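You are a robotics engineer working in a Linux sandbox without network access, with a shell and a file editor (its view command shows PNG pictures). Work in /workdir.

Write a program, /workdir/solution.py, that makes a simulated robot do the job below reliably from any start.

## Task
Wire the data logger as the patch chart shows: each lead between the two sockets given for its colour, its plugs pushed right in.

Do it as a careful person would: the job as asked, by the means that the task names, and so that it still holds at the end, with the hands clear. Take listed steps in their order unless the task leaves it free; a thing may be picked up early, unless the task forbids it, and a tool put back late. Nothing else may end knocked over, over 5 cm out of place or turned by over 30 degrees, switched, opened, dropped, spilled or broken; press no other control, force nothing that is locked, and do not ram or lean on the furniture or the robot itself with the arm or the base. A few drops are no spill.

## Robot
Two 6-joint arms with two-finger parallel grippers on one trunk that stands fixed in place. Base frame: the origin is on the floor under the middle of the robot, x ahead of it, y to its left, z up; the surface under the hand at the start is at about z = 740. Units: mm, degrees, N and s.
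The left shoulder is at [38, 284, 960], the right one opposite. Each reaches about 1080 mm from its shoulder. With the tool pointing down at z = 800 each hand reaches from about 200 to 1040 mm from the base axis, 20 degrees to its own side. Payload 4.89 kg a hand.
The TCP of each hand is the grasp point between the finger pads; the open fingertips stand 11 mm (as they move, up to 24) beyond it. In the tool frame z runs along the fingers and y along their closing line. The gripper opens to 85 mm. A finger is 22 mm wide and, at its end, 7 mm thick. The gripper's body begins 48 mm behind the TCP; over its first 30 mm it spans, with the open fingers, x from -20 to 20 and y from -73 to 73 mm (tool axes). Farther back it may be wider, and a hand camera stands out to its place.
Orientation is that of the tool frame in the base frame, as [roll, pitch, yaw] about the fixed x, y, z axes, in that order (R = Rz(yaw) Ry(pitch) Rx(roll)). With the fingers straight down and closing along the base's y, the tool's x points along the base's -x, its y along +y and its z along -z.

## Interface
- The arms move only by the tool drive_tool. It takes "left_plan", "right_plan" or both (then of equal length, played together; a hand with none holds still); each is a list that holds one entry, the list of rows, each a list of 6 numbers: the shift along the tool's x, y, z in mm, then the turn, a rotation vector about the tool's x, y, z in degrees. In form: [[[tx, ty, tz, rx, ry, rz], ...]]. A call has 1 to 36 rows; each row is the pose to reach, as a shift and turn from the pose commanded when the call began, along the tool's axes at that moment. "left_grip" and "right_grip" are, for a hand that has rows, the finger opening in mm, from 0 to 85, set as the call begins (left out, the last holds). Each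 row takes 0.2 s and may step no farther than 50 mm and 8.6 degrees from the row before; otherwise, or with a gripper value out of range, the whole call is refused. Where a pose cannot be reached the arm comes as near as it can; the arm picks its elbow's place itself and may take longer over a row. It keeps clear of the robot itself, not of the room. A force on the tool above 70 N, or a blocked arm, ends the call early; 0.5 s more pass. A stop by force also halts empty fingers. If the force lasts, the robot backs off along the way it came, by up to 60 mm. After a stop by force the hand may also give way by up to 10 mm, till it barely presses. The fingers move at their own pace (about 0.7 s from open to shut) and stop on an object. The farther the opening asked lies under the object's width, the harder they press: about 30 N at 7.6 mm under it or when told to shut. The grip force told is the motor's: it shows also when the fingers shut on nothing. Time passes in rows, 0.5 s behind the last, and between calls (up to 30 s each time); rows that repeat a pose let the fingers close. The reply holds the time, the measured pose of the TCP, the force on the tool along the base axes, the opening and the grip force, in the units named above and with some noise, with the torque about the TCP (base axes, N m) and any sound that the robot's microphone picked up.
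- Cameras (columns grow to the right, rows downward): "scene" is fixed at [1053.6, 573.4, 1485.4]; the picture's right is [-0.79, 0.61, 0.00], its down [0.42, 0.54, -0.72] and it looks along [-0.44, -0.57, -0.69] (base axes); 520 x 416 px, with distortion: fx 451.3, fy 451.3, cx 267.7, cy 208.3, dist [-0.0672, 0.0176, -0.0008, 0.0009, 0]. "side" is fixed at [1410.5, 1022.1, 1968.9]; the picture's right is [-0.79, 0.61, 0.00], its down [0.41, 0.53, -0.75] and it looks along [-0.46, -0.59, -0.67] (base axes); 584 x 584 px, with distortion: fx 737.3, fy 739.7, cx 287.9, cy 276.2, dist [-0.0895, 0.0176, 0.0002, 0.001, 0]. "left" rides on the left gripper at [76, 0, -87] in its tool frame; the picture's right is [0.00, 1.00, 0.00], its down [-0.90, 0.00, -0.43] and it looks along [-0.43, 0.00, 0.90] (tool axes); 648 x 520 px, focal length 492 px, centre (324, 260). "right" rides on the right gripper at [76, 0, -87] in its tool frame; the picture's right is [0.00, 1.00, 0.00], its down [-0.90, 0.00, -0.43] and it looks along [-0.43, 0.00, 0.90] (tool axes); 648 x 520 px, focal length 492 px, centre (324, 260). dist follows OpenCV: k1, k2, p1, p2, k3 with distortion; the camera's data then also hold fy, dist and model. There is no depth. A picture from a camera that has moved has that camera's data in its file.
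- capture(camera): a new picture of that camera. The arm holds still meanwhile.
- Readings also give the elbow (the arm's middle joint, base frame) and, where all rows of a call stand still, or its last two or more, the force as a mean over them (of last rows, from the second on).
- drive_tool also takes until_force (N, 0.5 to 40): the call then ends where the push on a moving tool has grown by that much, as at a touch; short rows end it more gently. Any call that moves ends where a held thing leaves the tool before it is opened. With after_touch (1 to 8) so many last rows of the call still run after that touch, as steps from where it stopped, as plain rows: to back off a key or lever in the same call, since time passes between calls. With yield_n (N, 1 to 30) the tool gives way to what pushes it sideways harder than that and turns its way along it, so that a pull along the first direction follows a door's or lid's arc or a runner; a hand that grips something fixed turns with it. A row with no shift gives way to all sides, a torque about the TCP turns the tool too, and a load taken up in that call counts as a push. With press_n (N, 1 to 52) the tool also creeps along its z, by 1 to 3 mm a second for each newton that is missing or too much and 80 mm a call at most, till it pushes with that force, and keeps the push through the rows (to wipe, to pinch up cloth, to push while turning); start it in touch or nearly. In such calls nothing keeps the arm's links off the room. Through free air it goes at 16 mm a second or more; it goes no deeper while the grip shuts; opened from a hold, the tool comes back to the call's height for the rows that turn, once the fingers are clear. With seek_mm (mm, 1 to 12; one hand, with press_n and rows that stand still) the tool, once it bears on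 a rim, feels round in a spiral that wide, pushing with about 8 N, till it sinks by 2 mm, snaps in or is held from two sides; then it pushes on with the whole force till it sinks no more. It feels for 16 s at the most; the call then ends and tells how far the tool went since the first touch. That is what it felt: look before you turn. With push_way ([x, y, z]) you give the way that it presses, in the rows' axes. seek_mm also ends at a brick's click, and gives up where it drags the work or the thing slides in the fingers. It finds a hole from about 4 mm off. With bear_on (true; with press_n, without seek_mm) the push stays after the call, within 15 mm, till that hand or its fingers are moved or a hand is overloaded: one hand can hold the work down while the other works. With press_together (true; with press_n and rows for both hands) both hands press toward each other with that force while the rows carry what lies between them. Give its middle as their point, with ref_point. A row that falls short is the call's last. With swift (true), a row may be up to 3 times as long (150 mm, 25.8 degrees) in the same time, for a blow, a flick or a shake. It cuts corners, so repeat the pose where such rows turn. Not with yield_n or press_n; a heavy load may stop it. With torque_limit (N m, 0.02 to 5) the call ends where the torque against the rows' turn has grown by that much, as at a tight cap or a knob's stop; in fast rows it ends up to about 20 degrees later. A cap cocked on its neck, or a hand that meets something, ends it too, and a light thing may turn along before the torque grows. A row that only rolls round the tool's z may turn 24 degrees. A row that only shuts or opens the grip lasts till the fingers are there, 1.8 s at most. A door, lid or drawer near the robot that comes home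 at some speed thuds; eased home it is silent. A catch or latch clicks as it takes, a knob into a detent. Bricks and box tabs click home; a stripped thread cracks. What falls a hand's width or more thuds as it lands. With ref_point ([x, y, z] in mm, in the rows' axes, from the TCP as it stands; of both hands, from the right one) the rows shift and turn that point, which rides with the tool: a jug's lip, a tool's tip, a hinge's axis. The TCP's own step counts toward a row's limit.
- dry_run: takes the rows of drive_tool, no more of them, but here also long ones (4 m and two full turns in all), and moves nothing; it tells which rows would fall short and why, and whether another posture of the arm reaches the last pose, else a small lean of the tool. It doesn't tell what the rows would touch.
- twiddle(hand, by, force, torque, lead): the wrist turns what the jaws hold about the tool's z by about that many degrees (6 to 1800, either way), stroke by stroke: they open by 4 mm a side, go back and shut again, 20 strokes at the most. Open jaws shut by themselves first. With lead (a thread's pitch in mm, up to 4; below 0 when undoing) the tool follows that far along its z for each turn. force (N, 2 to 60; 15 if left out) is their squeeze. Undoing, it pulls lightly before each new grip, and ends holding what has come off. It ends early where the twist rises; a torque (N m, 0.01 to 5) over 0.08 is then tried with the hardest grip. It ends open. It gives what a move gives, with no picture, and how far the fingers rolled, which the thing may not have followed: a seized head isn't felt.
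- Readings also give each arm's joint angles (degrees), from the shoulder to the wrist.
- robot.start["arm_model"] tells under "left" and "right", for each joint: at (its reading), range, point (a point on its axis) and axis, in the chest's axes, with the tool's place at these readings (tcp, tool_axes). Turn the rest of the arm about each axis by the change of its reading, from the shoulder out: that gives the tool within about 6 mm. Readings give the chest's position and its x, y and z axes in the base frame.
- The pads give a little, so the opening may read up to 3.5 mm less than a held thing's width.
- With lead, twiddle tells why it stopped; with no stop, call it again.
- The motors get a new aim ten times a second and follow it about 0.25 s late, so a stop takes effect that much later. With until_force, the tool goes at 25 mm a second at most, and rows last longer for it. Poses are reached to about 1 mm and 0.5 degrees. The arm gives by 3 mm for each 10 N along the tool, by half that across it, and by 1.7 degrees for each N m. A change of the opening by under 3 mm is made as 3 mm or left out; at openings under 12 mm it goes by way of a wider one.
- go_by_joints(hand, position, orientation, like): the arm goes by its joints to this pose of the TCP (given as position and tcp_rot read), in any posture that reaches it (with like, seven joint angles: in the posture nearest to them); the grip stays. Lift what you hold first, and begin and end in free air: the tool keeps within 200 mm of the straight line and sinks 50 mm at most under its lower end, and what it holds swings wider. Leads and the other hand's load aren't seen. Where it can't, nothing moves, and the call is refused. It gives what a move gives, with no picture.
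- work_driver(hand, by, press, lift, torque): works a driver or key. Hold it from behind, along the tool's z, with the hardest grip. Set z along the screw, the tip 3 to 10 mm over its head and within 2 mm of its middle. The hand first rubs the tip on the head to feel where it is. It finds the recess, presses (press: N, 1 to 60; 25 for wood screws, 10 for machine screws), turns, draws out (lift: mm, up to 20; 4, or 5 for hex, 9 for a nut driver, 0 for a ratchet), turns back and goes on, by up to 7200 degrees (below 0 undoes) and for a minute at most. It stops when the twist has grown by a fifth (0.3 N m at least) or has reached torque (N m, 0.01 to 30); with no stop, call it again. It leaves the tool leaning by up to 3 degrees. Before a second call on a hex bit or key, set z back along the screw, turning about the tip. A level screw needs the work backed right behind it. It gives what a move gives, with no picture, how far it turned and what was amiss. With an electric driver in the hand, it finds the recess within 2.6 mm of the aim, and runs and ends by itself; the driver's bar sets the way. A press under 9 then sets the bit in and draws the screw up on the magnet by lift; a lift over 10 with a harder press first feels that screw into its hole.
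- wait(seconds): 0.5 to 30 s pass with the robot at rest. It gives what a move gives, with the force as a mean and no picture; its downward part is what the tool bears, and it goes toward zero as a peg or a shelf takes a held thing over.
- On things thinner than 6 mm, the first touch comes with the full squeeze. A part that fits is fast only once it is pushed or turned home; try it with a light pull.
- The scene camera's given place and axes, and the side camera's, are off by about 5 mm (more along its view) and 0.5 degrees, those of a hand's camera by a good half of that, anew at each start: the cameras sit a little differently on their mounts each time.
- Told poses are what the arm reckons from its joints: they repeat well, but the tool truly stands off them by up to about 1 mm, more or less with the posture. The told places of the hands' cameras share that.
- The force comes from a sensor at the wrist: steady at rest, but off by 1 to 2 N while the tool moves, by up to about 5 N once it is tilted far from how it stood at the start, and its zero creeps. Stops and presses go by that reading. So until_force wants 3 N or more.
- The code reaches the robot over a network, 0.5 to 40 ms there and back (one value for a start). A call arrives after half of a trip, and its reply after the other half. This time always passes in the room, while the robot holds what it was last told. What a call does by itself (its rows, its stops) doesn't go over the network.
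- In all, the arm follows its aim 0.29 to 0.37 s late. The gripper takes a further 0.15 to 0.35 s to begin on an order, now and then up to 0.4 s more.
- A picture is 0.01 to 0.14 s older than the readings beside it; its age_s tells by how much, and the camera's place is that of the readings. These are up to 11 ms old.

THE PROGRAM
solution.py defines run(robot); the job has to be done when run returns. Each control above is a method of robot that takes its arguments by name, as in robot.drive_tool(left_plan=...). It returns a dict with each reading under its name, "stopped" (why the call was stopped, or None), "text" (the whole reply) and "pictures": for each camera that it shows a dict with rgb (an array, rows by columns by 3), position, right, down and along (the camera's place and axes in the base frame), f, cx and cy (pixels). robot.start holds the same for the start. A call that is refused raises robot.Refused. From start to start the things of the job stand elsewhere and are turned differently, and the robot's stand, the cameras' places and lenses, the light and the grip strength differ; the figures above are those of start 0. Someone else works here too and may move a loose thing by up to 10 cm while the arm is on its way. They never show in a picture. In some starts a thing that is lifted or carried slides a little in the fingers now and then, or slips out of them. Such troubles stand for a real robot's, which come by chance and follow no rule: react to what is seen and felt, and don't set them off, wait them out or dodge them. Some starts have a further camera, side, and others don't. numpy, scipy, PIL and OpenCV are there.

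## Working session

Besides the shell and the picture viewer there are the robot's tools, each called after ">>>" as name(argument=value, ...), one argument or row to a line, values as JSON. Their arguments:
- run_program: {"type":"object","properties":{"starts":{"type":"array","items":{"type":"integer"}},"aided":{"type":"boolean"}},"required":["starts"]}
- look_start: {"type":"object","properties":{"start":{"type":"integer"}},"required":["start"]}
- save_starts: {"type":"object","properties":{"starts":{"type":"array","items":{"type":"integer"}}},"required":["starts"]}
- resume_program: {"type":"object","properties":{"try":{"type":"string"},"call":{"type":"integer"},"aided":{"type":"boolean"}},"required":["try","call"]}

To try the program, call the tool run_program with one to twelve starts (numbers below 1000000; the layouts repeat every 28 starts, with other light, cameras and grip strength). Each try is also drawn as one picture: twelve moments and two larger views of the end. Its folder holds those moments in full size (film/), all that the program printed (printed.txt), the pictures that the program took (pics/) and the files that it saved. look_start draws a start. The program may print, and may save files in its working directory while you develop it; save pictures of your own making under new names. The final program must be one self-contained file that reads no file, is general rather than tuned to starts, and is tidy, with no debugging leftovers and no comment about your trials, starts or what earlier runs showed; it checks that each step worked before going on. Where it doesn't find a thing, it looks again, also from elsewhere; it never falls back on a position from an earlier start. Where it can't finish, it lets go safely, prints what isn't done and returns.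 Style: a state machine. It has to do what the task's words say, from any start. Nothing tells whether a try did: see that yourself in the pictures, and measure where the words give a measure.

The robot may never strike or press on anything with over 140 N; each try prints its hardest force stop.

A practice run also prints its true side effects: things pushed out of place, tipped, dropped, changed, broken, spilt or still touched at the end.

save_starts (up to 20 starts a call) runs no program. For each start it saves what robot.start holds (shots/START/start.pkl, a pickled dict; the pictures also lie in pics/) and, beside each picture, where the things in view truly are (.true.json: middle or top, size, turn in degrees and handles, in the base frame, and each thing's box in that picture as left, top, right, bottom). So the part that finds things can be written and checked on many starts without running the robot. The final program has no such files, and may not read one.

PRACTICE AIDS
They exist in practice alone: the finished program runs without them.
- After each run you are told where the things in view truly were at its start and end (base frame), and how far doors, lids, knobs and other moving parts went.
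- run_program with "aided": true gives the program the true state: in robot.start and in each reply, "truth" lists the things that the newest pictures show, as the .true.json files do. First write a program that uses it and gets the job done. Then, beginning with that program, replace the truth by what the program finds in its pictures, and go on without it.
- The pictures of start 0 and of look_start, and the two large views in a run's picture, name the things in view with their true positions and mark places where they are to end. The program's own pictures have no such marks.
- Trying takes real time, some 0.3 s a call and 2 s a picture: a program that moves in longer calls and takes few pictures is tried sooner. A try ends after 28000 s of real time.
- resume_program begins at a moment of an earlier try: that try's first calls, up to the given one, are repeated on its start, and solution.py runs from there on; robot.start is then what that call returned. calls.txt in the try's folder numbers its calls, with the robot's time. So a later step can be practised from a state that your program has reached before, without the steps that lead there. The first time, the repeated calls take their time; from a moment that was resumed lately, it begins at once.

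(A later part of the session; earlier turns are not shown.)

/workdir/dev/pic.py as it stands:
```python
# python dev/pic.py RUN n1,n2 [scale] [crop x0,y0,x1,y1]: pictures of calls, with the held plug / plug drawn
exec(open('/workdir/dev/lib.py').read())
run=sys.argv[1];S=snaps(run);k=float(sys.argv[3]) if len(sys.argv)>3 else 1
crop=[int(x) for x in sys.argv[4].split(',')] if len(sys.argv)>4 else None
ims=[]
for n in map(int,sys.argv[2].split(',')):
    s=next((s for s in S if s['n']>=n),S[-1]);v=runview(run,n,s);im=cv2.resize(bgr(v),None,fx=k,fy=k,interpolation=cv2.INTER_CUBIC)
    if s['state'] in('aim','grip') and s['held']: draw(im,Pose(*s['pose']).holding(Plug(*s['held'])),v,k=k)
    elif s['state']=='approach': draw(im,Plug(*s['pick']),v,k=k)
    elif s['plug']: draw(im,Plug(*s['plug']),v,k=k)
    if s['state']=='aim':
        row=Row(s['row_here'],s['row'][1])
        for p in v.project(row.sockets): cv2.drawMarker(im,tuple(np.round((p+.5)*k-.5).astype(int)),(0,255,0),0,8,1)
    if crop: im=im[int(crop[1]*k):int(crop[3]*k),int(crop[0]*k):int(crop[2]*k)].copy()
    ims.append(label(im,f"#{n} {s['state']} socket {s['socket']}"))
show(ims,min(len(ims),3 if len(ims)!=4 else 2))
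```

>>> run_program(
  starts=[69,97,125,60,63,76,42,43,44,46,47,58],
  aided=false,
)

```text
start 69: the program ran to its end; ended at 1806 s after 739 calls; force stops 0; side effects: none; picture: runs/022_start69/film.png
truly, at the start (base frame, mm): green lead middle [964.0, 35.0, 743.0]; green plug middle [1039.0, -61.0, 747.0], turned -155.0 degrees; green plug middle [992.0, -83.0, 747.0], turned -155.0 degrees; yellow lead middle [818.0, 86.0, 743.0]; yellow plug middle [864.0, -24.0, 747.0], turned -170.0 degrees; yellow plug middle [813.0, -36.0, 747.0], turned -171.0 degrees; blue lead middle [819.0, -7.0, 743.0]; blue plug middle [861.0, -120.0, 747.0], turned -172.0 degrees; blue plug middle [809.0, -127.0, 747.0], turned -172.0 degrees; red lead middle [708.0, 40.0, 743.0]; red plug middle [745.0, -76.0, 747.0], turned -175.0 degrees; red plug middle [693.0, -81.0, 747.0], turned -175.0 degrees; purple lead middle [549.0, 19.0, 743.0]; purple plug middle [613.0, -84.0, 747.0], turned -161.0 degrees; purple plug middle [564.0, -102.0, 747.0], turned -161.0 degrees; orange lead middle [478.0, -18.0, 743.0]
truly, at the end (base frame, mm): green lead middle [827.0, -119.0, 765.0]; green plug middle [944.0, -183.0, 772.0], turned -180.0 degrees; green plug middle [700.0, -183.0, 772.0], turned 179.0 degrees; yellow lead middle [918.0, -100.0, 765.0]; yellow plug middle [986.0, -183.0, 772.0], turned -179.0 degrees; yellow plug middle [826.0, -183.0, 772.0], turned 180.0 degrees; blue lead middle [810.0, -74.0, 756.0]; blue plug middle [902.0, -183.0, 772.0], turned -180.0 degrees; blue plug middle [742.0, -183.0, 772.0], turned 180.0 degrees; red lead middle [914.0, -127.0, 763.0]; red plug middle [1028.0, -183.0, 772.0], turned -180.0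 degrees; red plug middle [784.0, -183.0, 772.0], turned 180.0 degrees; purple lead middle [536.0, -67.0, 754.0]; purple plug middle [574.0, -183.0, 772.0], turned -180.0 degrees; purple plug middle [497.0, -183.0, 772.0], turned -180.0 degrees; orange lead middle [554.0, -77.0, 761.0]
leant 0 refused 0 seated 14 picks 23 sim 1805.9 real 2579

start 97: the program ran to its end; ended at 1509 s after 630 calls; force stops 0; side effects: none; picture: runs/022_start97/film.png
truly, at the start (base frame, mm): green lead middle [964.0, 35.0, 743.0]; green plug middle [1039.0, -61.0, 747.0], turned -155.0 degrees; green plug middle [992.0, -83.0, 747.0], turned -155.0 degrees; yellow lead middle [818.0, 86.0, 743.0]; yellow plug middle [864.0, -24.0, 747.0], turned -170.0 degrees; yellow plug middle [813.0, -36.0, 747.0], turned -171.0 degrees; blue lead middle [819.0, -7.0, 743.0]; blue plug middle [861.0, -120.0, 747.0], turned -172.0 degrees; blue plug middle [809.0, -127.0, 747.0], turned -172.0 degrees; red lead middle [708.0, 40.0, 743.0]; red plug middle [745.0, -76.0, 747.0], turned -175.0 degrees; red plug middle [693.0, -81.0, 747.0], turned -175.0 degrees; purple lead middle [549.0, 19.0, 743.0]; purple plug middle [613.0, -84.0, 747.0], turned -161.0 degrees; purple plug middle [564.0, -102.0, 747.0], turned -161.0 degrees; orange lead middle [478.0, -18.0, 743.0]
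truly, at the end (base frame, mm): green lead middle [823.0, -86.0, 767.0]; green plug middle [700.0, -183.0, 772.0], turned 180.0 degrees; green plug middle [944.0, -183.0, 772.0], turned -180.0 degrees; yellow lead middle [885.0, -101.0, 767.0]; yellow plug middle [986.0, -182.0, 772.0], turned 0.0 degrees; yellow plug middle [826.0, -183.0, 772.0], turned 1.0 degrees; blue lead middle [823.0, -72.0, 755.0]; blue plug middle [902.0, -183.0, 772.0], turned -180.0 degrees; blue plug middle [742.0, -183.0, 772.0], turned 180.0 degrees; red lead middle [909.0, -122.0, 764.0]; red plug middle [1028.0, -182.0, 772.0], turned -180.0 degrees; red plug middle [784.0, -183.0, 772.0], turned 180.0 degrees; purple lead middle [536.0, -67.0, 755.0]; purple plug middle [574.0, -183.0, 772.0], turned 180.0 degrees; purple plug middle [497.0, -183.0, 772.0], turned -180.0 degrees; orange lead middle [554.0, -78.0, 762.0]
leant 0 refused 0 seated 14 picks 22 sim 1509.0 real 2145

start 125: the program ran to its end; ended at 1414 s after 595 calls; force stops 0; side effects: none; picture: runs/022_start125/film.png
truly, at the start (base frame, mm): green lead middle [964.0, 35.0, 743.0]; green plug middle [1039.0, -61.0, 747.0], turned -155.0 degrees; green plug middle [992.0, -83.0, 747.0], turned -155.0 degrees; yellow lead middle [818.0, 86.0, 743.0]; yellow plug middle [864.0, -24.0, 747.0], turned -170.0 degrees; yellow plug middle [813.0, -36.0, 747.0], turned -171.0 degrees; blue lead middle [819.0, -7.0, 743.0]; blue plug middle [861.0, -120.0, 747.0], turned -172.0 degrees; blue plug middle [809.0, -127.0, 747.0], turned -172.0 degrees; red lead middle [708.0, 40.0, 743.0]; red plug middle [745.0, -76.0, 747.0], turned -175.0 degrees; red plug middle [693.0, -81.0, 747.0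], turned -175.0 degrees; purple lead middle [549.0, 19.0, 743.0]; purple plug middle [613.0, -84.0, 747.0], turned -161.0 degrees; purple plug middle [564.0, -102.0, 747.0], turned -161.0 degrees; orange lead middle [478.0, -18.0, 743.0]
truly, at the end (base frame, mm): green lead middle [823.0, -91.0, 765.0]; green plug middle [700.0, -183.0, 772.0], turned 180.0 degrees; green plug middle [944.0, -183.0, 772.0], turned -180.0 degrees; yellow lead middle [922.0, -107.0, 762.0]; yellow plug middle [986.0, -183.0, 772.0], turned 0.0 degrees; yellow plug middle [826.0, -183.0, 772.0], turned 0.0 degrees; blue lead middle [822.0, -72.0, 755.0]; blue plug middle [902.0, -183.0, 772.0], turned -180.0 degrees; blue plug middle [742.0, -183.0, 772.0], turned 180.0 degrees; red lead middle [910.0, -137.0, 764.0]; red plug middle [1028.0, -183.0, 772.0], turned -180.0 degrees; red plug middle [784.0, -183.0, 772.0], turned 179.0 degrees; purple lead middle [536.0, -67.0, 754.0]; purple plug middle [574.0, -183.0, 772.0], turned 180.0 degrees; purple plug middle [497.0, -183.0, 772.0], turned 180.0 degrees; orange lead middle [557.0, -77.0, 758.0]
leant 1 refused 0 seated 14 picks 21 sim 1414.5 real 2055

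start 60: the program ran to its end; ended at 1265 s after 569 calls; force stops 0; side effects: none; picture: runs/022_start60/film.png
truly, at the start (base frame, mm): green lead middle [1011.0, 26.0, 743.0]; green plug middle [1023.0, -94.0, 747.0], turned 173.0 degrees; green plug middle [971.0, -88.0, 747.0], turned 173.0 degrees; yellow lead middle [906.0, -2.0, 743.0]; yellow plug middle [926.0, -121.0, 747.0], turned 177.0 degrees; yellow plug middle [874.0, -119.0, 747.0], turned 177.0 degrees; blue lead middle [720.0, -3.0, 746.0]; blue plug middle [813.0, -55.0, 747.0], turned -145.0 degrees; blue plug middle [773.0, -130.0, 747.0], turned -155.0 degrees; red lead middle [711.0, -16.0, 744.0]; red plug middle [717.0, -144.0, 747.0], turned 178.0 degrees; red plug middle [671.0, -122.0, 747.0], turned 175.0 degrees; purple lead middle [592.0, 46.0, 743.0]; purple plug middle [630.0, -69.0, 747.0], turned -174.0 degrees; purple plug middle [578.0, -74.0, 747.0], turned -174.0 degrees; orange lead middle [518.0, 1.0, 743.0]
truly, at the end (base frame, mm): green lead middle [831.0, -88.0, 771.0]; green plug middle [700.0, -183.0, 772.0], turned 180.0 degrees; green plug middle [944.0, -183.0, 772.0], turned 180.0 degrees; yellow lead middle [906.0, -73.0, 753.0]; yellow plug middle [986.0, -183.0, 772.0], turned -179.0 degrees; yellow plug middle [826.0, -183.0, 772.0], turned 180.0 degrees; blue lead middle [825.0, -73.0, 754.0]; blue plug middle [902.0, -183.0, 772.0], turned -180.0 degrees; blue plug middle [742.0, -183.0, 772.0], turned 180.0 degrees; red lead middle [904.0, -105.0, 768.0]; red plug middle [784.0, -183.0, 772.0], turned 180.0 degrees; red plug middle [1028.0, -183.0, 772.0], turned -180.0 degrees; purple lead middle [510.0, -77.0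, 759.0]; purple plug middle [574.0, -183.0, 772.0], turned 180.0 degrees; purple plug middle [497.0, -183.0, 772.0], turned -163.0 degrees; orange lead middle [556.0, -79.0, 755.0]
leant 0 refused 0 seated 14 picks 20 sim 1264.8 real 1769

start 63: the program ran to its end; ended at 1544 s after 660 calls; force stops 0; side effects: none; picture: runs/022_start63/film.png
truly, at the start (base frame, mm): green lead middle [976.0, 17.0, 743.0]; green plug middle [1025.0, -92.0, 747.0], turned -166.0 degrees; green plug middle [974.0, -105.0, 747.0], turned -167.0 degrees; yellow lead middle [921.0, 17.0, 745.0]; yellow plug middle [924.0, -105.0, 747.0], turned 171.0 degrees; yellow plug middle [876.0, -93.0, 747.0], turned 171.0 degrees; blue lead middle [862.0, 43.0, 744.0]; blue plug middle [810.0, -65.0, 747.0], turned 141.0 degrees; blue plug middle [768.0, -34.0, 747.0], turned 141.0 degrees; red lead middle [701.0, -15.0, 743.0]; red plug middle [739.0, -130.0, 747.0], turned -174.0 degrees; red plug middle [687.0, -135.0, 747.0], turned -174.0 degrees; purple lead middle [565.0, -3.0, 743.0]; purple plug middle [607.0, -116.0, 747.0], turned -172.0 degrees; purple plug middle [556.0, -124.0, 747.0], turned -172.0 degrees; orange lead middle [482.0, -9.0, 743.0]
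truly, at the end (base frame, mm): green lead middle [825.0, -86.0, 765.0]; green plug middle [944.0, -183.0, 772.0], turned 180.0 degrees; green plug middle [700.0, -183.0, 772.0], turned 180.0 degrees; yellow lead middle [907.0, -72.0, 755.0]; yellow plug middle [986.0, -183.0, 772.0], turned -179.0 degrees; yellow plug middle [826.0, -183.0, 772.0], turned 180.0 degrees; blue lead middle [836.0, -80.0, 759.0]; blue plug middle [902.0, -183.0, 772.0], turned 0.0 degrees; blue plug middle [742.0, -183.0, 772.0], turned -157.0 degrees; red lead middle [916.0, -124.0, 767.0]; red plug middle [1028.0, -183.0, 772.0], turned 1.0 degrees; red plug middle [784.0, -183.0, 772.0], turned 179.0 degrees; purple lead middle [537.0, -67.0, 755.0]; purple plug middle [574.0, -183.0, 772.0], turned -180.0 degrees; purple plug middle [497.0, -183.0, 772.0], turned 180.0 degrees; orange lead middle [554.0, -78.0, 763.0]
leant 0 refused 0 seated 14 picks 23 sim 1543.5 real 2204

start 76: the program ran to its end; ended at 1380 s after 643 calls; force stops 0; side effects: none; picture: runs/022_start76/film.png
truly, at the start (base frame, mm): green lead middle [935.0, 105.0, 741.0]; green plug middle [966.0, -12.0, 747.0], turned -178.0 degrees; green plug middle [914.0, -14.0, 747.0], turned -177.0 degrees; yellow lead middle [927.0, -14.0, 743.0]; yellow plug middle [952.0, -132.0, 747.0], turned 180.0 degrees; yellow plug middle [900.0, -132.0, 747.0], turned 180.0 degrees; blue lead middle [779.0, 41.0, 743.0]; blue plug middle [819.0, -72.0, 747.0], turned -170.0 degrees; blue plug middle [768.0, -81.0, 747.0], turned -175.0 degrees; red lead middle [702.0, -2.0, 743.0]; red plug middle [731.0, -119.0, 747.0], turned -172.0 degrees; red plug middle [678.0, -121.0, 747.0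], turned 179.0 degrees; purple lead middle [598.0, 24.0, 743.0]; purple plug middle [619.0, -95.0, 747.0], turned 178.0 degrees; purple plug middle [567.0, -93.0, 747.0], turned 178.0 degrees; orange lead middle [462.0, -6.0, 743.0]
truly, at the end (base frame, mm): green lead middle [830.0, -86.0, 771.0]; green plug middle [944.0, -181.0, 772.0], turned 180.0 degrees; green plug middle [700.0, -183.0, 772.0], turned 180.0 degrees; yellow lead middle [917.0, -98.0, 760.0]; yellow plug middle [826.0, -183.0, 772.0], turned 180.0 degrees; yellow plug middle [986.0, -182.0, 772.0], turned -180.0 degrees; blue lead middle [823.0, -72.0, 754.0]; blue plug middle [902.0, -183.0, 772.0], turned -180.0 degrees; blue plug middle [742.0, -183.0, 772.0], turned 180.0 degrees; red lead middle [903.0, -103.0, 766.0]; red plug middle [784.0, -183.0, 772.0], turned 180.0 degrees; red plug middle [1028.0, -183.0, 772.0], turned -179.0 degrees; purple lead middle [537.0, -66.0, 755.0]; purple plug middle [574.0, -183.0, 772.0], turned 180.0 degrees; purple plug middle [497.0, -183.0, 772.0], turned 180.0 degrees; orange lead middle [556.0, -77.0, 759.0]
leant 0 refused 0 seated 14 picks 23 sim 1380.5 real 1955

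start 42: the program ran to its end; ended at 1155 s after 529 calls; force stops 0; side effects: none; picture: runs/022_start42/film.png
truly, at the start (base frame, mm): green lead middle [982.0, 139.0, 743.0]; green plug middle [996.0, 19.0, 747.0], turned 174.0 degrees; green plug middle [944.0, 24.0, 747.0], turned 174.0 degrees; yellow lead middle [857.0, 171.0, 743.0]; yellow plug middle [867.0, 50.0, 747.0], turned 173.0 degrees; yellow plug middle [816.0, 57.0, 747.0], turned 173.0 degrees; blue lead middle [788.0, 204.0, 743.0]; blue plug middle [769.0, 85.0, 747.0], turned 158.0 degrees; blue plug middle [721.0, 104.0, 747.0], turned 158.0 degrees; red lead middle [730.0, 138.0, 744.0]; red plug middle [715.0, 18.0, 747.0], turned 161.0 degrees; red plug middle [666.0, 35.0, 747.0], turned 161.0 degrees; purple lead middle [599.0, 185.0, 743.0]; purple plug middle [580.0, 65.0, 747.0], turned 158.0 degrees; purple plug middle [531.0, 85.0, 747.0], turned 158.0 degrees; orange lead middle [423.0, 167.0, 743.0]
truly, at the end (base frame, mm): green lead middle [774.0, 64.0, 763.0]; green plug middle [894.0, -33.0, 772.0], turned -180.0 degrees; green plug middle [650.0, -33.0, 772.0], turned 180.0 degrees; yellow lead middle [855.0, 78.0, 754.0]; yellow plug middle [936.0, -33.0, 772.0], turned -180.0 degrees; yellow plug middle [776.0, -33.0, 772.0], turned 180.0 degrees; blue lead middle [771.0, 78.0, 757.0]; blue plug middle [852.0, -33.0, 772.0], turned 180.0 degrees; blue plug middle [692.0, -33.0, 772.0], turned 180.0 degrees; red lead middle [859.0, 31.0, 765.0]; red plug middle [978.0, -33.0, 772.0], turned -180.0 degrees; red plug middle [734.0, -33.0, 772.0], turned 180.0 degrees; purple lead middle [482.0, 83.0, 756.0]; purple plug middle [524.0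, -33.0, 772.0], turned -180.0 degrees; purple plug middle [447.0, -33.0, 772.0], turned -180.0 degrees; orange lead middle [506.0, 72.0, 755.0]
leant 0 refused 0 seated 14 picks 20 sim 1155.2 real 1696

start 43: the program ran to its end; ended at 1097 s after 471 calls; force stops 0; side effects: none; picture: runs/022_start43/film.png
truly, at the start (base frame, mm): green lead middle [913.0, 145.0, 743.0]; green plug middle [998.0, 59.0, 747.0], turned -148.0 degrees; green plug middle [954.0, 31.0, 747.0], turned -147.0 degrees; yellow lead middle [908.0, 155.0, 746.0]; yellow plug middle [890.0, 39.0, 747.0], turned 157.0 degrees; yellow plug middle [839.0, 52.0, 747.0], turned 156.0 degrees; blue lead middle [747.0, 112.0, 743.0]; blue plug middle [776.0, -5.0, 747.0], turned -179.0 degrees; blue plug middle [724.0, -6.0, 747.0], turned -179.0 degrees; red lead middle [633.0, 139.0, 743.0]; red plug middle [666.0, 19.0, 747.0], turned -173.0 degrees; red plug middle [617.0, 22.0, 747.0], turned -178.0 degrees; purple lead middle [552.0, 129.0, 743.0]; purple plug middle [572.0, 7.0, 747.0], turned 179.0 degrees; purple plug middle [522.0, 16.0, 747.0], turned 177.0 degrees; orange lead middle [437.0, 161.0, 743.0]
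truly, at the end (base frame, mm): green lead middle [782.0, 9.0, 772.0]; green plug middle [650.0, -83.0, 772.0], turned 180.0 degrees; green plug middle [894.0, -83.0, 772.0], turned 180.0 degrees; yellow lead middle [855.0, 27.0, 753.0]; yellow plug middle [936.0, -83.0, 772.0], turned -180.0 degrees; yellow plug middle [776.0, -83.0, 772.0], turned 180.0 degrees; blue lead middle [772.0, 28.0, 755.0]; blue plug middle [852.0, -83.0, 772.0], turned -180.0 degrees; blue plug middle [692.0, -83.0, 772.0], turned 180.0 degrees; red lead middle [853.0, -5.0, 770.0]; red plug middle [734.0, -83.0, 772.0], turned 180.0 degrees; red plug middle [978.0, -83.0, 772.0], turned -180.0 degrees; purple lead middle [486.0, 33.0, 755.0]; purple plug middle [524.0, -83.0, 772.0], turned 180.0 degrees; purple plug middle [447.0, -83.0, 772.0], turned 180.0 degrees; orange lead middle [504.0, 22.0, 761.0]
leant 0 refused 0 seated 14 picks 17 sim 1097.0 real 1580

start 44: the program ran to its end; ended at 1230 s after 522 calls; force stops 0; side effects: none; picture: runs/022_start44/film.png
truly, at the start (base frame, mm): green lead middle [997.0, 139.0, 743.0]; green plug middle [1032.0, 23.0, 747.0], turned -176.0 degrees; green plug middle [980.0, 19.0, 747.0], turned -176.0 degrees; yellow lead middle [865.0, 148.0, 743.0]; yellow plug middle [878.0, 28.0, 747.0], turned 174.0 degrees; yellow plug middle [826.0, 33.0, 747.0], turned 174.0 degrees; blue lead middle [733.0, 140.0, 743.0]; blue plug middle [766.0, 24.0, 747.0], turned -177.0 degrees; blue plug middle [714.0, 21.0, 747.0], turned -177.0 degrees; red lead middle [649.0, 155.0, 743.0]; red plug middle [670.0, 36.0, 747.0], turned 177.0 degrees; red plug middle [618.0, 38.0, 747.0], turned 177.0 degrees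; purple lead middle [490.0, 150.0, 744.0]; purple plug middle [558.0, 50.0, 747.0], turned -157.0 degrees; purple plug middle [510.0, 30.0, 747.0], turned -158.0 degrees; orange lead middle [439.0, 163.0, 744.0]
truly, at the end (base frame, mm): green lead middle [783.0, 62.0, 773.0]; green plug middle [894.0, -33.0, 772.0], turned -180.0 degrees; green plug middle [650.0, -33.0, 772.0], turned 180.0 degrees; yellow lead middle [855.0, 77.0, 753.0]; yellow plug middle [936.0, -33.0, 772.0], turned -180.0 degrees; yellow plug middle [776.0, -33.0, 772.0], turned 180.0 degrees; blue lead middle [771.0, 78.0, 754.0]; blue plug middle [852.0, -33.0, 772.0], turned -180.0 degrees; blue plug middle [692.0, -33.0, 772.0], turned 180.0 degrees; red lead middle [854.0, 49.0, 768.0]; red plug middle [734.0, -33.0, 772.0], turned 180.0 degrees; red plug middle [978.0, -33.0, 772.0], turned -180.0 degrees; purple lead middle [487.0, 83.0, 754.0]; purple plug middle [524.0, -33.0, 772.0], turned 180.0 degrees; purple plug middle [447.0, -33.0, 772.0], turned 180.0 degrees; orange lead middle [506.0, 72.0, 761.0]
leant 0 refused 0 seated 14 picks 19 sim 1230.1 real 1793

start 46: the program ran to its end; ended at 997 s after 435 calls; force stops 0; side effects: none; picture: runs/022_start46/film.png
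truly, at the start (base frame, mm): green lead middle [1022.0, 130.0, 743.0]; green plug middle [1002.0, 11.0, 747.0], turned 158.0 degrees; green plug middle [953.0, 30.0, 747.0], turned 158.0 degrees; yellow lead middle [875.0, 181.0, 742.0]; yellow plug middle [873.0, 60.0, 747.0], turned 167.0 degrees; yellow plug middle [823.0, 72.0, 747.0], turned 167.0 degrees; blue lead middle [731.0, 138.0, 743.0]; blue plug middle [762.0, 21.0, 747.0], turned -178.0 degrees; blue plug middle [710.0, 19.0, 747.0], turned -178.0 degrees; red lead middle [645.0, 114.0, 743.0]; red plug middle [673.0, -4.0, 747.0], turned -179.0 degrees; red plug middle [621.0, -5.0, 747.0], turned -179.0 degrees; purple lead middle [551.0, 96.0, 743.0]; purple plug middle [577.0, -22.0, 747.0], turned -180.0 degrees; purple plug middle [525.0, -22.0, 747.0], turned -180.0 degrees; orange lead middle [452.0, 97.0, 743.0]
truly, at the end (base frame, mm): green lead middle [781.0, 14.0, 769.0]; green plug middle [894.0, -83.0, 772.0], turned 180.0 degrees; green plug middle [650.0, -83.0, 772.0], turned 179.0 degrees; yellow lead middle [855.0, 27.0, 753.0]; yellow plug middle [936.0, -82.0, 772.0], turned -180.0 degrees; yellow plug middle [776.0, -83.0, 772.0], turned 180.0 degrees; blue lead middle [773.0, 28.0, 755.0]; blue plug middle [852.0, -83.0, 772.0], turned -180.0 degrees; blue plug middle [692.0, -83.0, 772.0], turned 180.0 degrees; red lead middle [854.0, -3.0, 768.0]; red plug middle [734.0, -83.0, 772.0], turned 180.0 degrees; red plug middle [978.0, -83.0, 772.0], turned -180.0 degrees; purple lead middle [486.0, 34.0, 754.0]; purple plug middle [524.0, -83.0, 772.0], turned 180.0 degrees; purple plug middle [447.0, -83.0, 772.0], turned 180.0 degrees; orange lead middle [506.0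, 23.0, 759.0]
leant 0 refused 0 seated 14 picks 15 sim 996.8 real 1455

start 47: the program ran to its end; ended at 1274 s after 525 calls; force stops 0; side effects: none; picture: runs/022_start47/film.png
truly, at the start (base frame, mm): green lead middle [1021.0, 244.0, 743.0]; green plug middle [1017.0, 123.0, 747.0], turned 165.0 degrees; green plug middle [966.0, 136.0, 747.0], turned 165.0 degrees; yellow lead middle [835.0, 217.0, 744.0]; yellow plug middle [906.0, 113.0, 747.0], turned -158.0 degrees; yellow plug middle [854.0, 103.0, 747.0], turned -156.0 degrees; blue lead middle [767.0, 226.0, 744.0]; blue plug middle [782.0, 112.0, 747.0], turned 174.0 degrees; blue plug middle [731.0, 105.0, 747.0], turned 173.0 degrees; red lead middle [668.0, 200.0, 743.0]; red plug middle [690.0, 81.0, 747.0], turned 178.0 degrees; red plug middle [638.0, 82.0, 747.0], turned 178.0 degrees; purple lead middle [526.0, 194.0, 743.0]; purple plug middle [570.0, 82.0, 747.0], turned -171.0 degrees; purple plug middle [518.0, 74.0, 747.0], turned -171.0 degrees; orange lead middle [447.0, 201.0, 743.0]
truly, at the end (base frame, mm): green lead middle [773.0, 102.0, 771.0]; green plug middle [650.0, 17.0, 772.0], turned 180.0 degrees; green plug middle [894.0, 17.0, 772.0], turned -180.0 degrees; yellow lead middle [856.0, 128.0, 754.0]; yellow plug middle [936.0, 17.0, 772.0], turned -180.0 degrees; yellow plug middle [776.0, 17.0, 772.0], turned 180.0 degrees; blue lead middle [775.0, 128.0, 754.0]; blue plug middle [852.0, 17.0, 772.0], turned -180.0 degrees; blue plug middle [692.0, 17.0, 772.0], turned 180.0 degrees; red lead middle [859.0, 88.0, 767.0]; red plug middle [978.0, 17.0, 772.0], turned -180.0 degrees; red plug middle [734.0, 17.0, 772.0], turned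 180.0 degrees; purple lead middle [488.0, 133.0, 754.0]; purple plug middle [524.0, 17.0, 772.0], turned -180.0 degrees; purple plug middle [447.0, 17.0, 772.0], turned 180.0 degrees; orange lead middle [505.0, 123.0, 758.0]
leant 0 refused 0 seated 14 picks 18 sim 1274.4 real 1895

start 58: the program ran to its end; ended at 1223 s after 555 calls; force stops 0; side effects: none; picture: runs/022_start58/film.png
truly, at the start (base frame, mm): green lead middle [980.0, 99.0, 743.0]; green plug middle [1010.0, -18.0, 747.0], turned -178.0 degrees; green plug middle [958.0, -20.0, 747.0], turned -178.0 degrees; yellow lead middle [888.0, 88.0, 743.0]; yellow plug middle [884.0, -33.0, 747.0], turned 166.0 degrees; yellow plug middle [834.0, -20.0, 747.0], turned 166.0 degrees; blue lead middle [791.0, 137.0, 743.0]; blue plug middle [777.0, 17.0, 747.0], turned 161.0 degrees; blue plug middle [728.0, 34.0, 747.0], turned 161.0 degrees; red lead middle [620.0, 128.0, 743.0]; red plug middle [667.0, 16.0, 747.0], turned -170.0 degrees; red plug middle [616.0, 7.0, 747.0], turned -170.0 degrees; purple lead middle [556.0, 96.0, 743.0]; purple plug middle [580.0, -22.0, 747.0], turned 179.0 degrees; purple plug middle [528.0, -21.0, 747.0], turned 179.0 degrees; orange lead middle [387.0, 115.0, 743.0]
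truly, at the end (base frame, mm): green lead middle [772.0, -8.0, 770.0]; green plug middle [650.0, -83.0, 772.0], turned 180.0 degrees; green plug middle [894.0, -83.0, 772.0], turned -180.0 degrees; yellow lead middle [855.0, 28.0, 754.0]; yellow plug middle [936.0, -83.0, 772.0], turned -180.0 degrees; yellow plug middle [776.0, -83.0, 772.0], turned 180.0 degrees; blue lead middle [772.0, 27.0, 754.0]; blue plug middle [852.0, -83.0, 772.0], turned -180.0 degrees; blue plug middle [692.0, -83.0, 772.0], turned 180.0 degrees; red lead middle [851.0, 12.0, 762.0]; red plug middle [978.0, -83.0, 772.0], turned -180.0 degrees; red plug middle [734.0, -83.0, 772.0], turned -180.0 degrees; purple lead middle [486.0, 33.0, 755.0]; purple plug middle [524.0, -83.0, 772.0], turned 180.0 degrees; purple plug middle [447.0, -83.0, 772.0], turned 180.0 degrees; orange lead middle [505.0, 23.0, 759.0]
leant 0 refused 0 seated 14 picks 18 sim 1223.5 real 1768
```

```bash
cd /workdir && cp solution.py dev/solution_022.py && grep -n -B3 -A2 "leant" runs/022_start125/log.txt | cut -c1-220; grep -n " 2 green\| 1 yellow" runs/022_start76/trace.txt | cut -c1-200; awk '/=== socket 2 green/{f=1} f&&/\[aim\]/{g=1} g{print; n++} n>42{exit}' runs/022_start76/log.txt | cut -c1-220
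```

```text
481-   #288 t672.4 r rows5 {'until_force': 14.0} [862.2, 75.1, 798.7] f [0.8, 0.6, -1.0] w 14.0 36.3
482-[carry] t=672.4
483-   #289 t680.4 r rows19 {'until_force': 14.0} [863.2, -96.5, 845.4] f [1.2, 0.5, -0.6] w 14.0 35.9
484:   #290 t689.1 r rows20 {'until_force': 14.0} [844.9, -41.8, 827.4] f [1.2, 0.4, -0.2] w 14.0 36.0 the right forearm leant on something, up to 4 N
485-   #291 t696.9 r rows19 {'until_force': 14.0} [976.4, -93.4, 835.2] f [0.3, 0.5, -0.4] w 14.0 35.7
486-   #292 t698.7 r rows4 {'until_force': 14.0} [976.9, -92.9, 812.1] f [0.2, 0.3, 0.1] w 14.0 35.5
4:#42 1 yellow(75,50,-0): stud rest l(-21,50,30,0,1.3)>(170,203,35) appr grip 14.1 lift shif put_ 
5:#61 1 yellow(128,51,-0): stud rest l(-21,30,15,0,1.3)>(142,75,35) appr grip 14.1 lift shif put_ 
6:#80 1 yellow(148,66,8): stud rest l(-21,30,0,0,1.3)>(135,75,35) appr grip 14.1 lift shif put_ 
7:#99 1 yellow(141,63,8): stud rest l(-12,40,0,0,1.3)>(136,75,35) appr grip 14.1 lift shif put_ 
8:#118 1 yellow(141,62,8): stud rest l(-12,22,15,0,1.3)>(144,107,35) appr grip 14.1 lift shif put_ 
9:#137 1 yellow(154,82,7): stud rest l(-21,30,0,0,1.3)>(141,75,35) appr grip 14.1 lift shif put_ 
11:#196 1 yellow(154,44,34): stud sear 
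12:#200 1 yellow(154,44,36): stud r(-21,30,-30,0,1.3) appr grip 14.1 lift carr aim ente push chec -0.2 surv brgpoG 
18:#379 2 green(60,167,48): stud l(-21,30,0,0,1.3) appr grip 14.1 lift carr aim ente push chec 2.5 rese push chec 2.3 rese push chec 0.5 
[aim] t=854.5
   #393 capture
   held [11.6 -1.  33.2] [48.1 -0.3 31.2]  rowshift [ 0.2 -0.4  0.2]
[enter] t=854.5
   #394 t857.1 l rows9 {'until_force': 10} [932.9, -127.4, 790.2] f [-1.2, 4.7, -3.0] w 14.1 45.4
   #395 t858.1 l rows2  [933.0, -125.8, 790.2] f [-1.3, 4.6, -2.4] w 14.1 44.4
   #396 t859.2 l rows2  [932.1, -126.4, 790.2] f [-1.0, 4.8, -2.9] w 14.1 44.9
   #397 t861.4 l rows8 {'until_force': 9} [934.2, -141.2, 788.7] f [-1.1, 5.9, -2.5] w 14.1 45.1 stopped in row 8 (left hand): TOUCH
   gap 18.8
[push] t=861.4
   #398 t863.4 l rows12 {'until_force': 36} [934.3, -148.9, 789.0] f [-0.4, 0.2, -2.6] w 14.1 45.2 stopped in row 7 (left hand): TOUCH
   #399 t864.5 l rows2  [934.0, -148.8, 788.8] f [0.71, 0.27, -2.44] w 14.1 44.4
   #400 t866.5 l rows7  [934.2, -150.2, 789.3] f [-15.7, 35.5, -0.5] w 14.1 45.3
      SHORT by 14.6 mm 1.0 deg
   #401 t867.5 l rows2  [934.1, -150.1, 789.0] f [2.0, -0.9, -2.0] w 14.1 44.5
   #402 t869.8 l rows8  [934.3, -158.1, 789.4] f [-13.9, 30.1, 0.2] w 14.1 45.0
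      SHORT by 11.0 mm 0.9 deg
   #403 t870.8 l rows2  [934.4, -158.1, 789.3] f [1.5, 1.7, -2.3] w 14.1 44.8
   #404 capture
   gap 3.1
[check] t=870.8
   #405 t873.2 l rows4 {'left_grip': 21.0} [934.3, -158.1, 789.3] f [-0.9, 4.86, -1.89] w 20.8 0.1
   #406 t876.4 l rows9 {'until_force': 10} [911.0, -120.9, 827.5] f [-0.8, 4.1, -2.5] w 20.8 0.0
   #407 capture
   seen gap 2.5  [0. 0. 0.]
[reseat] t=876.4
   #408 t878.0 l rows4 {'left_grip': 21.0} [921.4, -114.1, 845.0] f [-0.5, 4.3, -2.0] w 20.8 0.1
   #409 t881.6 l rows15 {'until_force': 8} [937.1, -131.1, 783.8] f [-0.7, 4.7, -1.9] w 20.8 0.0
   #410 t883.7 l rows4 {'left_grip': 0.0} [937.0, -131.2, 783.8] f [-1.24, 4.35, -2.02] w 8.0 44.4
[push] t=883.7
   #411 t885.5 l rows7 {'until_force': 36} [937.1, -131.6, 784.3] f [-5.4, 6.4, -0.9] w 8.0 44.9 stopped in row 7 (left hand): TOUCH
   #412 t886.6 l rows2  [937.1, -131.6, 784.2] f [-4.48, 6.26, -1.44] w 8.0 44.7
   #413 t888.6 l rows7  [937.3, -132.1, 784.9] f [-22.4, 45.2, 1.2] w 8.0 44.9
      SHORT by 15.5 mm 1.4 deg
   #414 t889.6 l rows2  [937.2, -132.2, 785.0] f [-5.3, 6.5, -2.7] w 8.0 44.8
   #415 t891.9 l rows8  [937.5, -132.6, 785.3] f [-27.8, 53.5, 1.6] w 8.0 44.4
      SHORT by 18.6 mm 1.7 deg
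   #416 t892.9 l rows2  [937.4, -132.7, 785.5] f [-4.8, 6.3, -2.1] w 8.0 44.6
   gap 2.0
[check] t=892.9
   #417 t895.2 l rows4 {'left_grip': 21.0} [937.3, -132.6, 785.5] f [-0.95, 4.35, -2.35] w 20.3 0.0
   #418 t898.3 l rows9 {'until_force': 10} [914.3, -98.2, 822.7] f [-0.9, 3.4, -2.1] w 20.3 0.2
   #419 capture
```

```bash
cd /workdir && cat dev/gaps.py; sed -n '/^def fit_plug/,/^def /p' src/e_plug.py; sed -n '/^def row_nearby/,/^def /p' src/c_row.py
```

```text
import re,glob,sys,collections
rows=[]
for f in sorted(sum((glob.glob(f'/workdir/runs/{r}_start*/log.txt') for r in sys.argv[1].split(',')),[])):
    t=open(f).read()
    for m in re.finditer(r'\[push\] t=(?:(?!\n\[).)*?   gap (-?[\d.]+)\n\[check\].*?seen gap (-?[\d.]+) ?(?:ERR .*? at \[(\d+)\.0, (-?\d+)\.0, (\d+)\.0\])?',t,re.S):
        blk=m.group(0)
        if blk.count('[push]')>1 or blk.count('[check]')>1: continue
        y=m.group(4) and (int(m.group(4))+183)%50
        rows.append((f.split('/')[-2],float(m.group(1)),float(m.group(2)),y,'snap' in blk,blk,m.group(3)))
c=collections.defaultdict(list)
for r in rows: c[r[3],r[4]].append(r)
import numpy as np
for k,v in sorted(c.items(),key=str): print(k,len(v),'arm gap',np.percentile([r[1] for r in v],[0,10,50,90,100]).round(1),'seen',np.percentile([r[2] for r in v],[0,10,50,90,100]).round(1))
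for r in rows:
    if r[3]==1:
        print(r[0],r[6],r[1],r[2]);print('\n'.join(l[:150] for l in r[5].split('[check]')[0].splitlines() if '#' in l))
def fit_plug(plug, views, spread, expected=None):
    """Draws the outline onto the pictures' edges. `spread` tells how far the plug may be from the expected one."""
    expected, spread = expected or plug, np.asarray(spread, float)
    for reach in (2.5, 2.0, 1.5, 1.2, 1.0):
        off = np.concatenate([(plug.at(-BODY / 2) - expected.at(-BODY / 2)) @ plug.axes,
                              Rotation.from_matrix(expected.axes.T @ plug.axes).as_rotvec(degrees=True)])
        slopes, gaps = [np.diag(1 / spread)], [-off / spread]
        for view in views:
            pixels, normals = outline(plug, view)
            scale = view.focus / length(plug.front - view.position)
            offsets, trust = edge_offsets(view, plug.colour, pixels, normals, max(2.0, reach * scale))
            trust = trust / np.hypot(0.5, offsets / reach ** 2)
            change = ((outline(plug.moved(0.1 * np.eye(6)), view)[0] - pixels) * normals).sum(axis=-1).T / 0.1
            slopes.append(change * trust[:, None])
            gaps.append(offsets * trust)
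        plug = plug.moved(np.linalg.lstsq(np.concatenate(slopes), np.concatenate(gaps), rcond=None)[0])
    return plug


def turned_round(plug, view, margin=0.0):
def row_nearby(view, row):
    """The row as this picture has it, which takes out the small error of the arm's posture."""
    rings = measure_rings(view, row, 4.0)
    if not rings:
        return row

    def misfit(shift):
        errors = view.project(row.sockets[list(rings)] + shift) - list(rings.values())
        return np.concatenate([errors.ravel() / 0.8, shift / [1.5, 1.0, 0.8]])

    return Row(row.first + least_squares(misfit, np.zeros(3), loss="soft_l1", f_scale=2.0).x, row.yaw)
```

```bash
cd /workdir && awk '/#419 capture/{g=1} g{print; n++} n>28{exit}' runs/022_start76/log.txt | cut -c1-180; echo ...; awk '/\[inspect\]/{g=1} g{print}' runs/022_start76/log.txt | cut -c1-150 | tail -22; python dev/pic.py 022_start76 393,407,419,431 1; sed -n '/^def edge_offsets/,/^def /p' src/e_plug.py; sed -n '/^def outline/,/^def /p' src/e_plug.py
```

```text
   #419 capture
   seen gap 2.3  [0. 0. 0.]
[reseat] t=898.3
   #420 t899.9 l rows4 {'left_grip': 21.0} [920.9, -113.6, 845.3] f [-0.4, 4.1, -2.0] w 20.3 0.1
   #421 t903.6 l rows15 {'until_force': 8} [937.4, -131.7, 783.7] f [-0.6, 4.1, -2.6] w 20.3 0.1
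   #422 t905.6 l rows4 {'left_grip': 0.0} [937.4, -131.7, 783.6] f [-0.79, 4.2, -2.35] w 8.0 45.1
[push] t=905.6
   #423 t907.6 l rows7 {'until_force': 36} [937.6, -132.1, 784.4] f [-1.9, 6.0, -2.4] w 8.0 44.9 stopped in row 7 (left hand): TOUCH
   #424 t908.6 l rows2  [937.6, -132.0, 784.4] f [-4.81, 7.6, -1.77] w 8.0 44.7
   #425 t910.7 l rows7  [937.7, -132.4, 784.9] f [-23.3, 46.7, 0.1] w 8.0 44.6
      SHORT by 15.6 mm 1.4 deg
   #426 t912.0 l rows2  [937.6, -132.5, 784.8] f [-0.5, 4.7, -2.1] w 8.0 44.8
   #427 t914.2 l rows8  [937.9, -133.8, 785.1] f [-27.6, 53.5, 1.8] w 8.3 44.6
      SHORT by 17.7 mm 1.9 deg
   #428 t915.3 l rows2  [937.7, -134.7, 785.3] f [-0.9, 4.0, -1.4] w 8.3 44.8 heard: snap
   gap 0.0
[check] t=915.3
   #429 t917.3 l rows4 {'left_grip': 21.0} [937.9, -134.2, 785.2] f [-0.96, 3.91, -2.36] w 20.8 0.1
   #430 t920.5 l rows9 {'until_force': 10} [914.3, -99.7, 822.8] f [-0.5, 3.6, -2.3] w 20.8 0.0
   #431 capture
   seen gap 0.5  [0. 0. 0.]
[choose] t=920.5
=== socket 7 green seat
[study] t=920.5
   #432 t923.7 l rows12 {'left_grip': 85.0} [681.4, 132.2, 863.6] f [-1.82, 2.9, -1.82] w 84.8 0.1
   #433 capture
[choose] t=923.7
=== socket 7 green seat
[study] t=923.7
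...
[inspect] t=1361.7
   #633 t1365.9 l rows17 {'left_grip': 85.0} [944.0, -107.2, 865.9] f [-0.9, 3.99, -1.79] w 85.1 0.0
   #634 capture
   #635 t1367.5 l rows4 {'left_grip': 85.0} [925.8, -116.4, 836.5] f [-1.8, 3.5, -2.0] w 85.1 0.1
   #636 capture
   #637 t1370.0 l rows8 {'left_grip': 85.0} [764.4, -103.9, 867.0] f [-2.47, 3.6, -2.21] w 85.1 0.0
   #638 capture
   #639 t1372.3 l rows7 {'left_grip': 85.0} [616.6, -102.4, 865.9] f [-2.3, 3.65, -2.03] w 85.1 0.0
   #640 capture
   #641 t1374.8 l rows8 {'left_grip': 85.0} [455.9, -104.4, 865.4] f [-1.99, 3.65, -2.14] w 85.1 0.0
   #642 capture
[finish] t=1374.8
   #643 t1380.5 l rows24  [300.2, 330.3, 1248.8] f [-0.7, 0.1, 0.9] w 85.1 0.0
def edge_offsets(view, colour, pixels, normals, reach):
    """How far out along each normal the plug's edge lies, and how far that can be trusted."""
    offsets = np.arange(-2 * reach, 2 * reach + 0.25, 0.5)
    profiles = sample(view.balanced, pixels[:, None] + normals[:, None] * offsets[:, None])
    profiles /= profiles.max(axis=(1, 2), keepdims=True) + 30
    if colour != "grey":
        profiles[BODY_SIDES] /= profiles[BODY_SIDES].max(axis=2, keepdims=True) + 0.15
    tint = np.full(3, 1 / 3) if colour == "grey" else np.cos(np.radians(HUES[colour] - np.array([0, 120, 240])))
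    levels = profiles.mean(axis=2)
    levels[BODY_EDGE] = -np.maximum.accumulate((profiles[BODY_EDGE] @ tint)[:, ::-1], axis=1)[:, ::-1]
    slopes = levels[:, 2:] - levels[:, :-2]
    slopes[PIN_EDGE] = np.abs(slopes[PIN_EDGE])
    peaks = (slopes[:, 1:-1] >= slopes[:, :-2]) & (slopes[:, 1:-1] > np.maximum(slopes[:, 2:], 0))
    rating = peaks * slopes[:, 1:-1] * np.exp(-0.5 * (offsets[2:-2] / (0.7 * reach)) ** 2)
    lines, best = np.arange(len(pixels)), rating.argmax(axis=1)
    shift = peak_shift(slopes[lines, best], slopes[lines, best + 1], slopes[lines, best + 2])
    trust = rating[lines, best] / (rating[lines, best] + 0.03)
    trust[PIN_EDGE.start:-2] *= 0.3
    trust[BOOT_EDGE.start:BOOT_EDGE.stop - 2] *= 0.6
    return offsets[best + 2] + 0.5 * shift, trust


def fit_plug(plug, views, spread, expected=None):
def outline(plug, view):
    """Pixels on the plug's silhouette, and the outward normals there: body, then boot, then pin."""
    eye = np.einsum("...i,...ij->...j", view.position - plug.front, plug.axes)
    core, points, normals, tangents = BODY_HALF - BODY_ROUND, [], [], []

    def add(axis, places, point, normal):
        for place in places:
            points.append(np.insert(point, axis, place, axis=-1))
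            normals.append(np.insert(normal, axis, 0.0, axis=-1))
            tangents.append(np.eye(3)[axis])

    section = [(y, z, BODY_ROUND) for y in (core, -core) for z in (core, -core)]
    profile = [(-BODY_ROUND, core, BODY_ROUND), (BODY_ROUND - BODY, core, BODY_ROUND),
               (0, PIN_RADIUS - 0.3, 0), (-BODY, BOOT_RADII[0] - 0.3, 0)]
    for side in (1, -1):
        add(0, np.linspace(-4, 4 - BODY, 6), *grazing(eye[..., 1:], section, side))
    for side in (1, -1):
        add(1, (-2.4, -0.8, 0.8, 2.4), *grazing(eye[..., ::2], profile, side))
    across = unit(eye[..., :0:-1] * [-1, 1])
    for side, share in itertools.product((1, -1), (0.35, 0.6, 0.85)):
        add(0, [-BODY - share * (BOOT_END - BODY)], side * across * np.interp(share, (0, 1), BOOT_RADII), side * across)
    ahead = np.broadcast_to([1.0, 0.0], across.shape)
    add(1, (-0.7, 0.7), ahead * -BOOT_END + [0, CORD_RADIUS], -ahead)
    for side in (1, -1):
        add(0, np.linspace(11, PIN - 3, 5), side * across * PIN_RADIUS, side * across)
    add(1, (-0.6, 0.6), ahead * PIN + np.sign(PIN - eye[..., :1]) * [0, PIN_RADIUS - 1], ahead)

    points, normals = np.stack(points, axis=-2), np.stack(normals, axis=-2)
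    pixels = view.project(plug.place(points))
    across = unit((view.project(plug.place(points + tangents)) - pixels)[..., ::-1] * [-1, 1])
    outward = ((view.project(plug.place(points + normals)) - pixels) * across).sum(axis=-1, keepdims=True)
    return pixels, across * np.sign(outward)


BODY_SIDES, BODY_EDGE, BOOT_EDGE, PIN_EDGE = slice(0, 12), slice(0, 20), slice(20, 28), slice(28, 40)


def likeness(plug, view):
```

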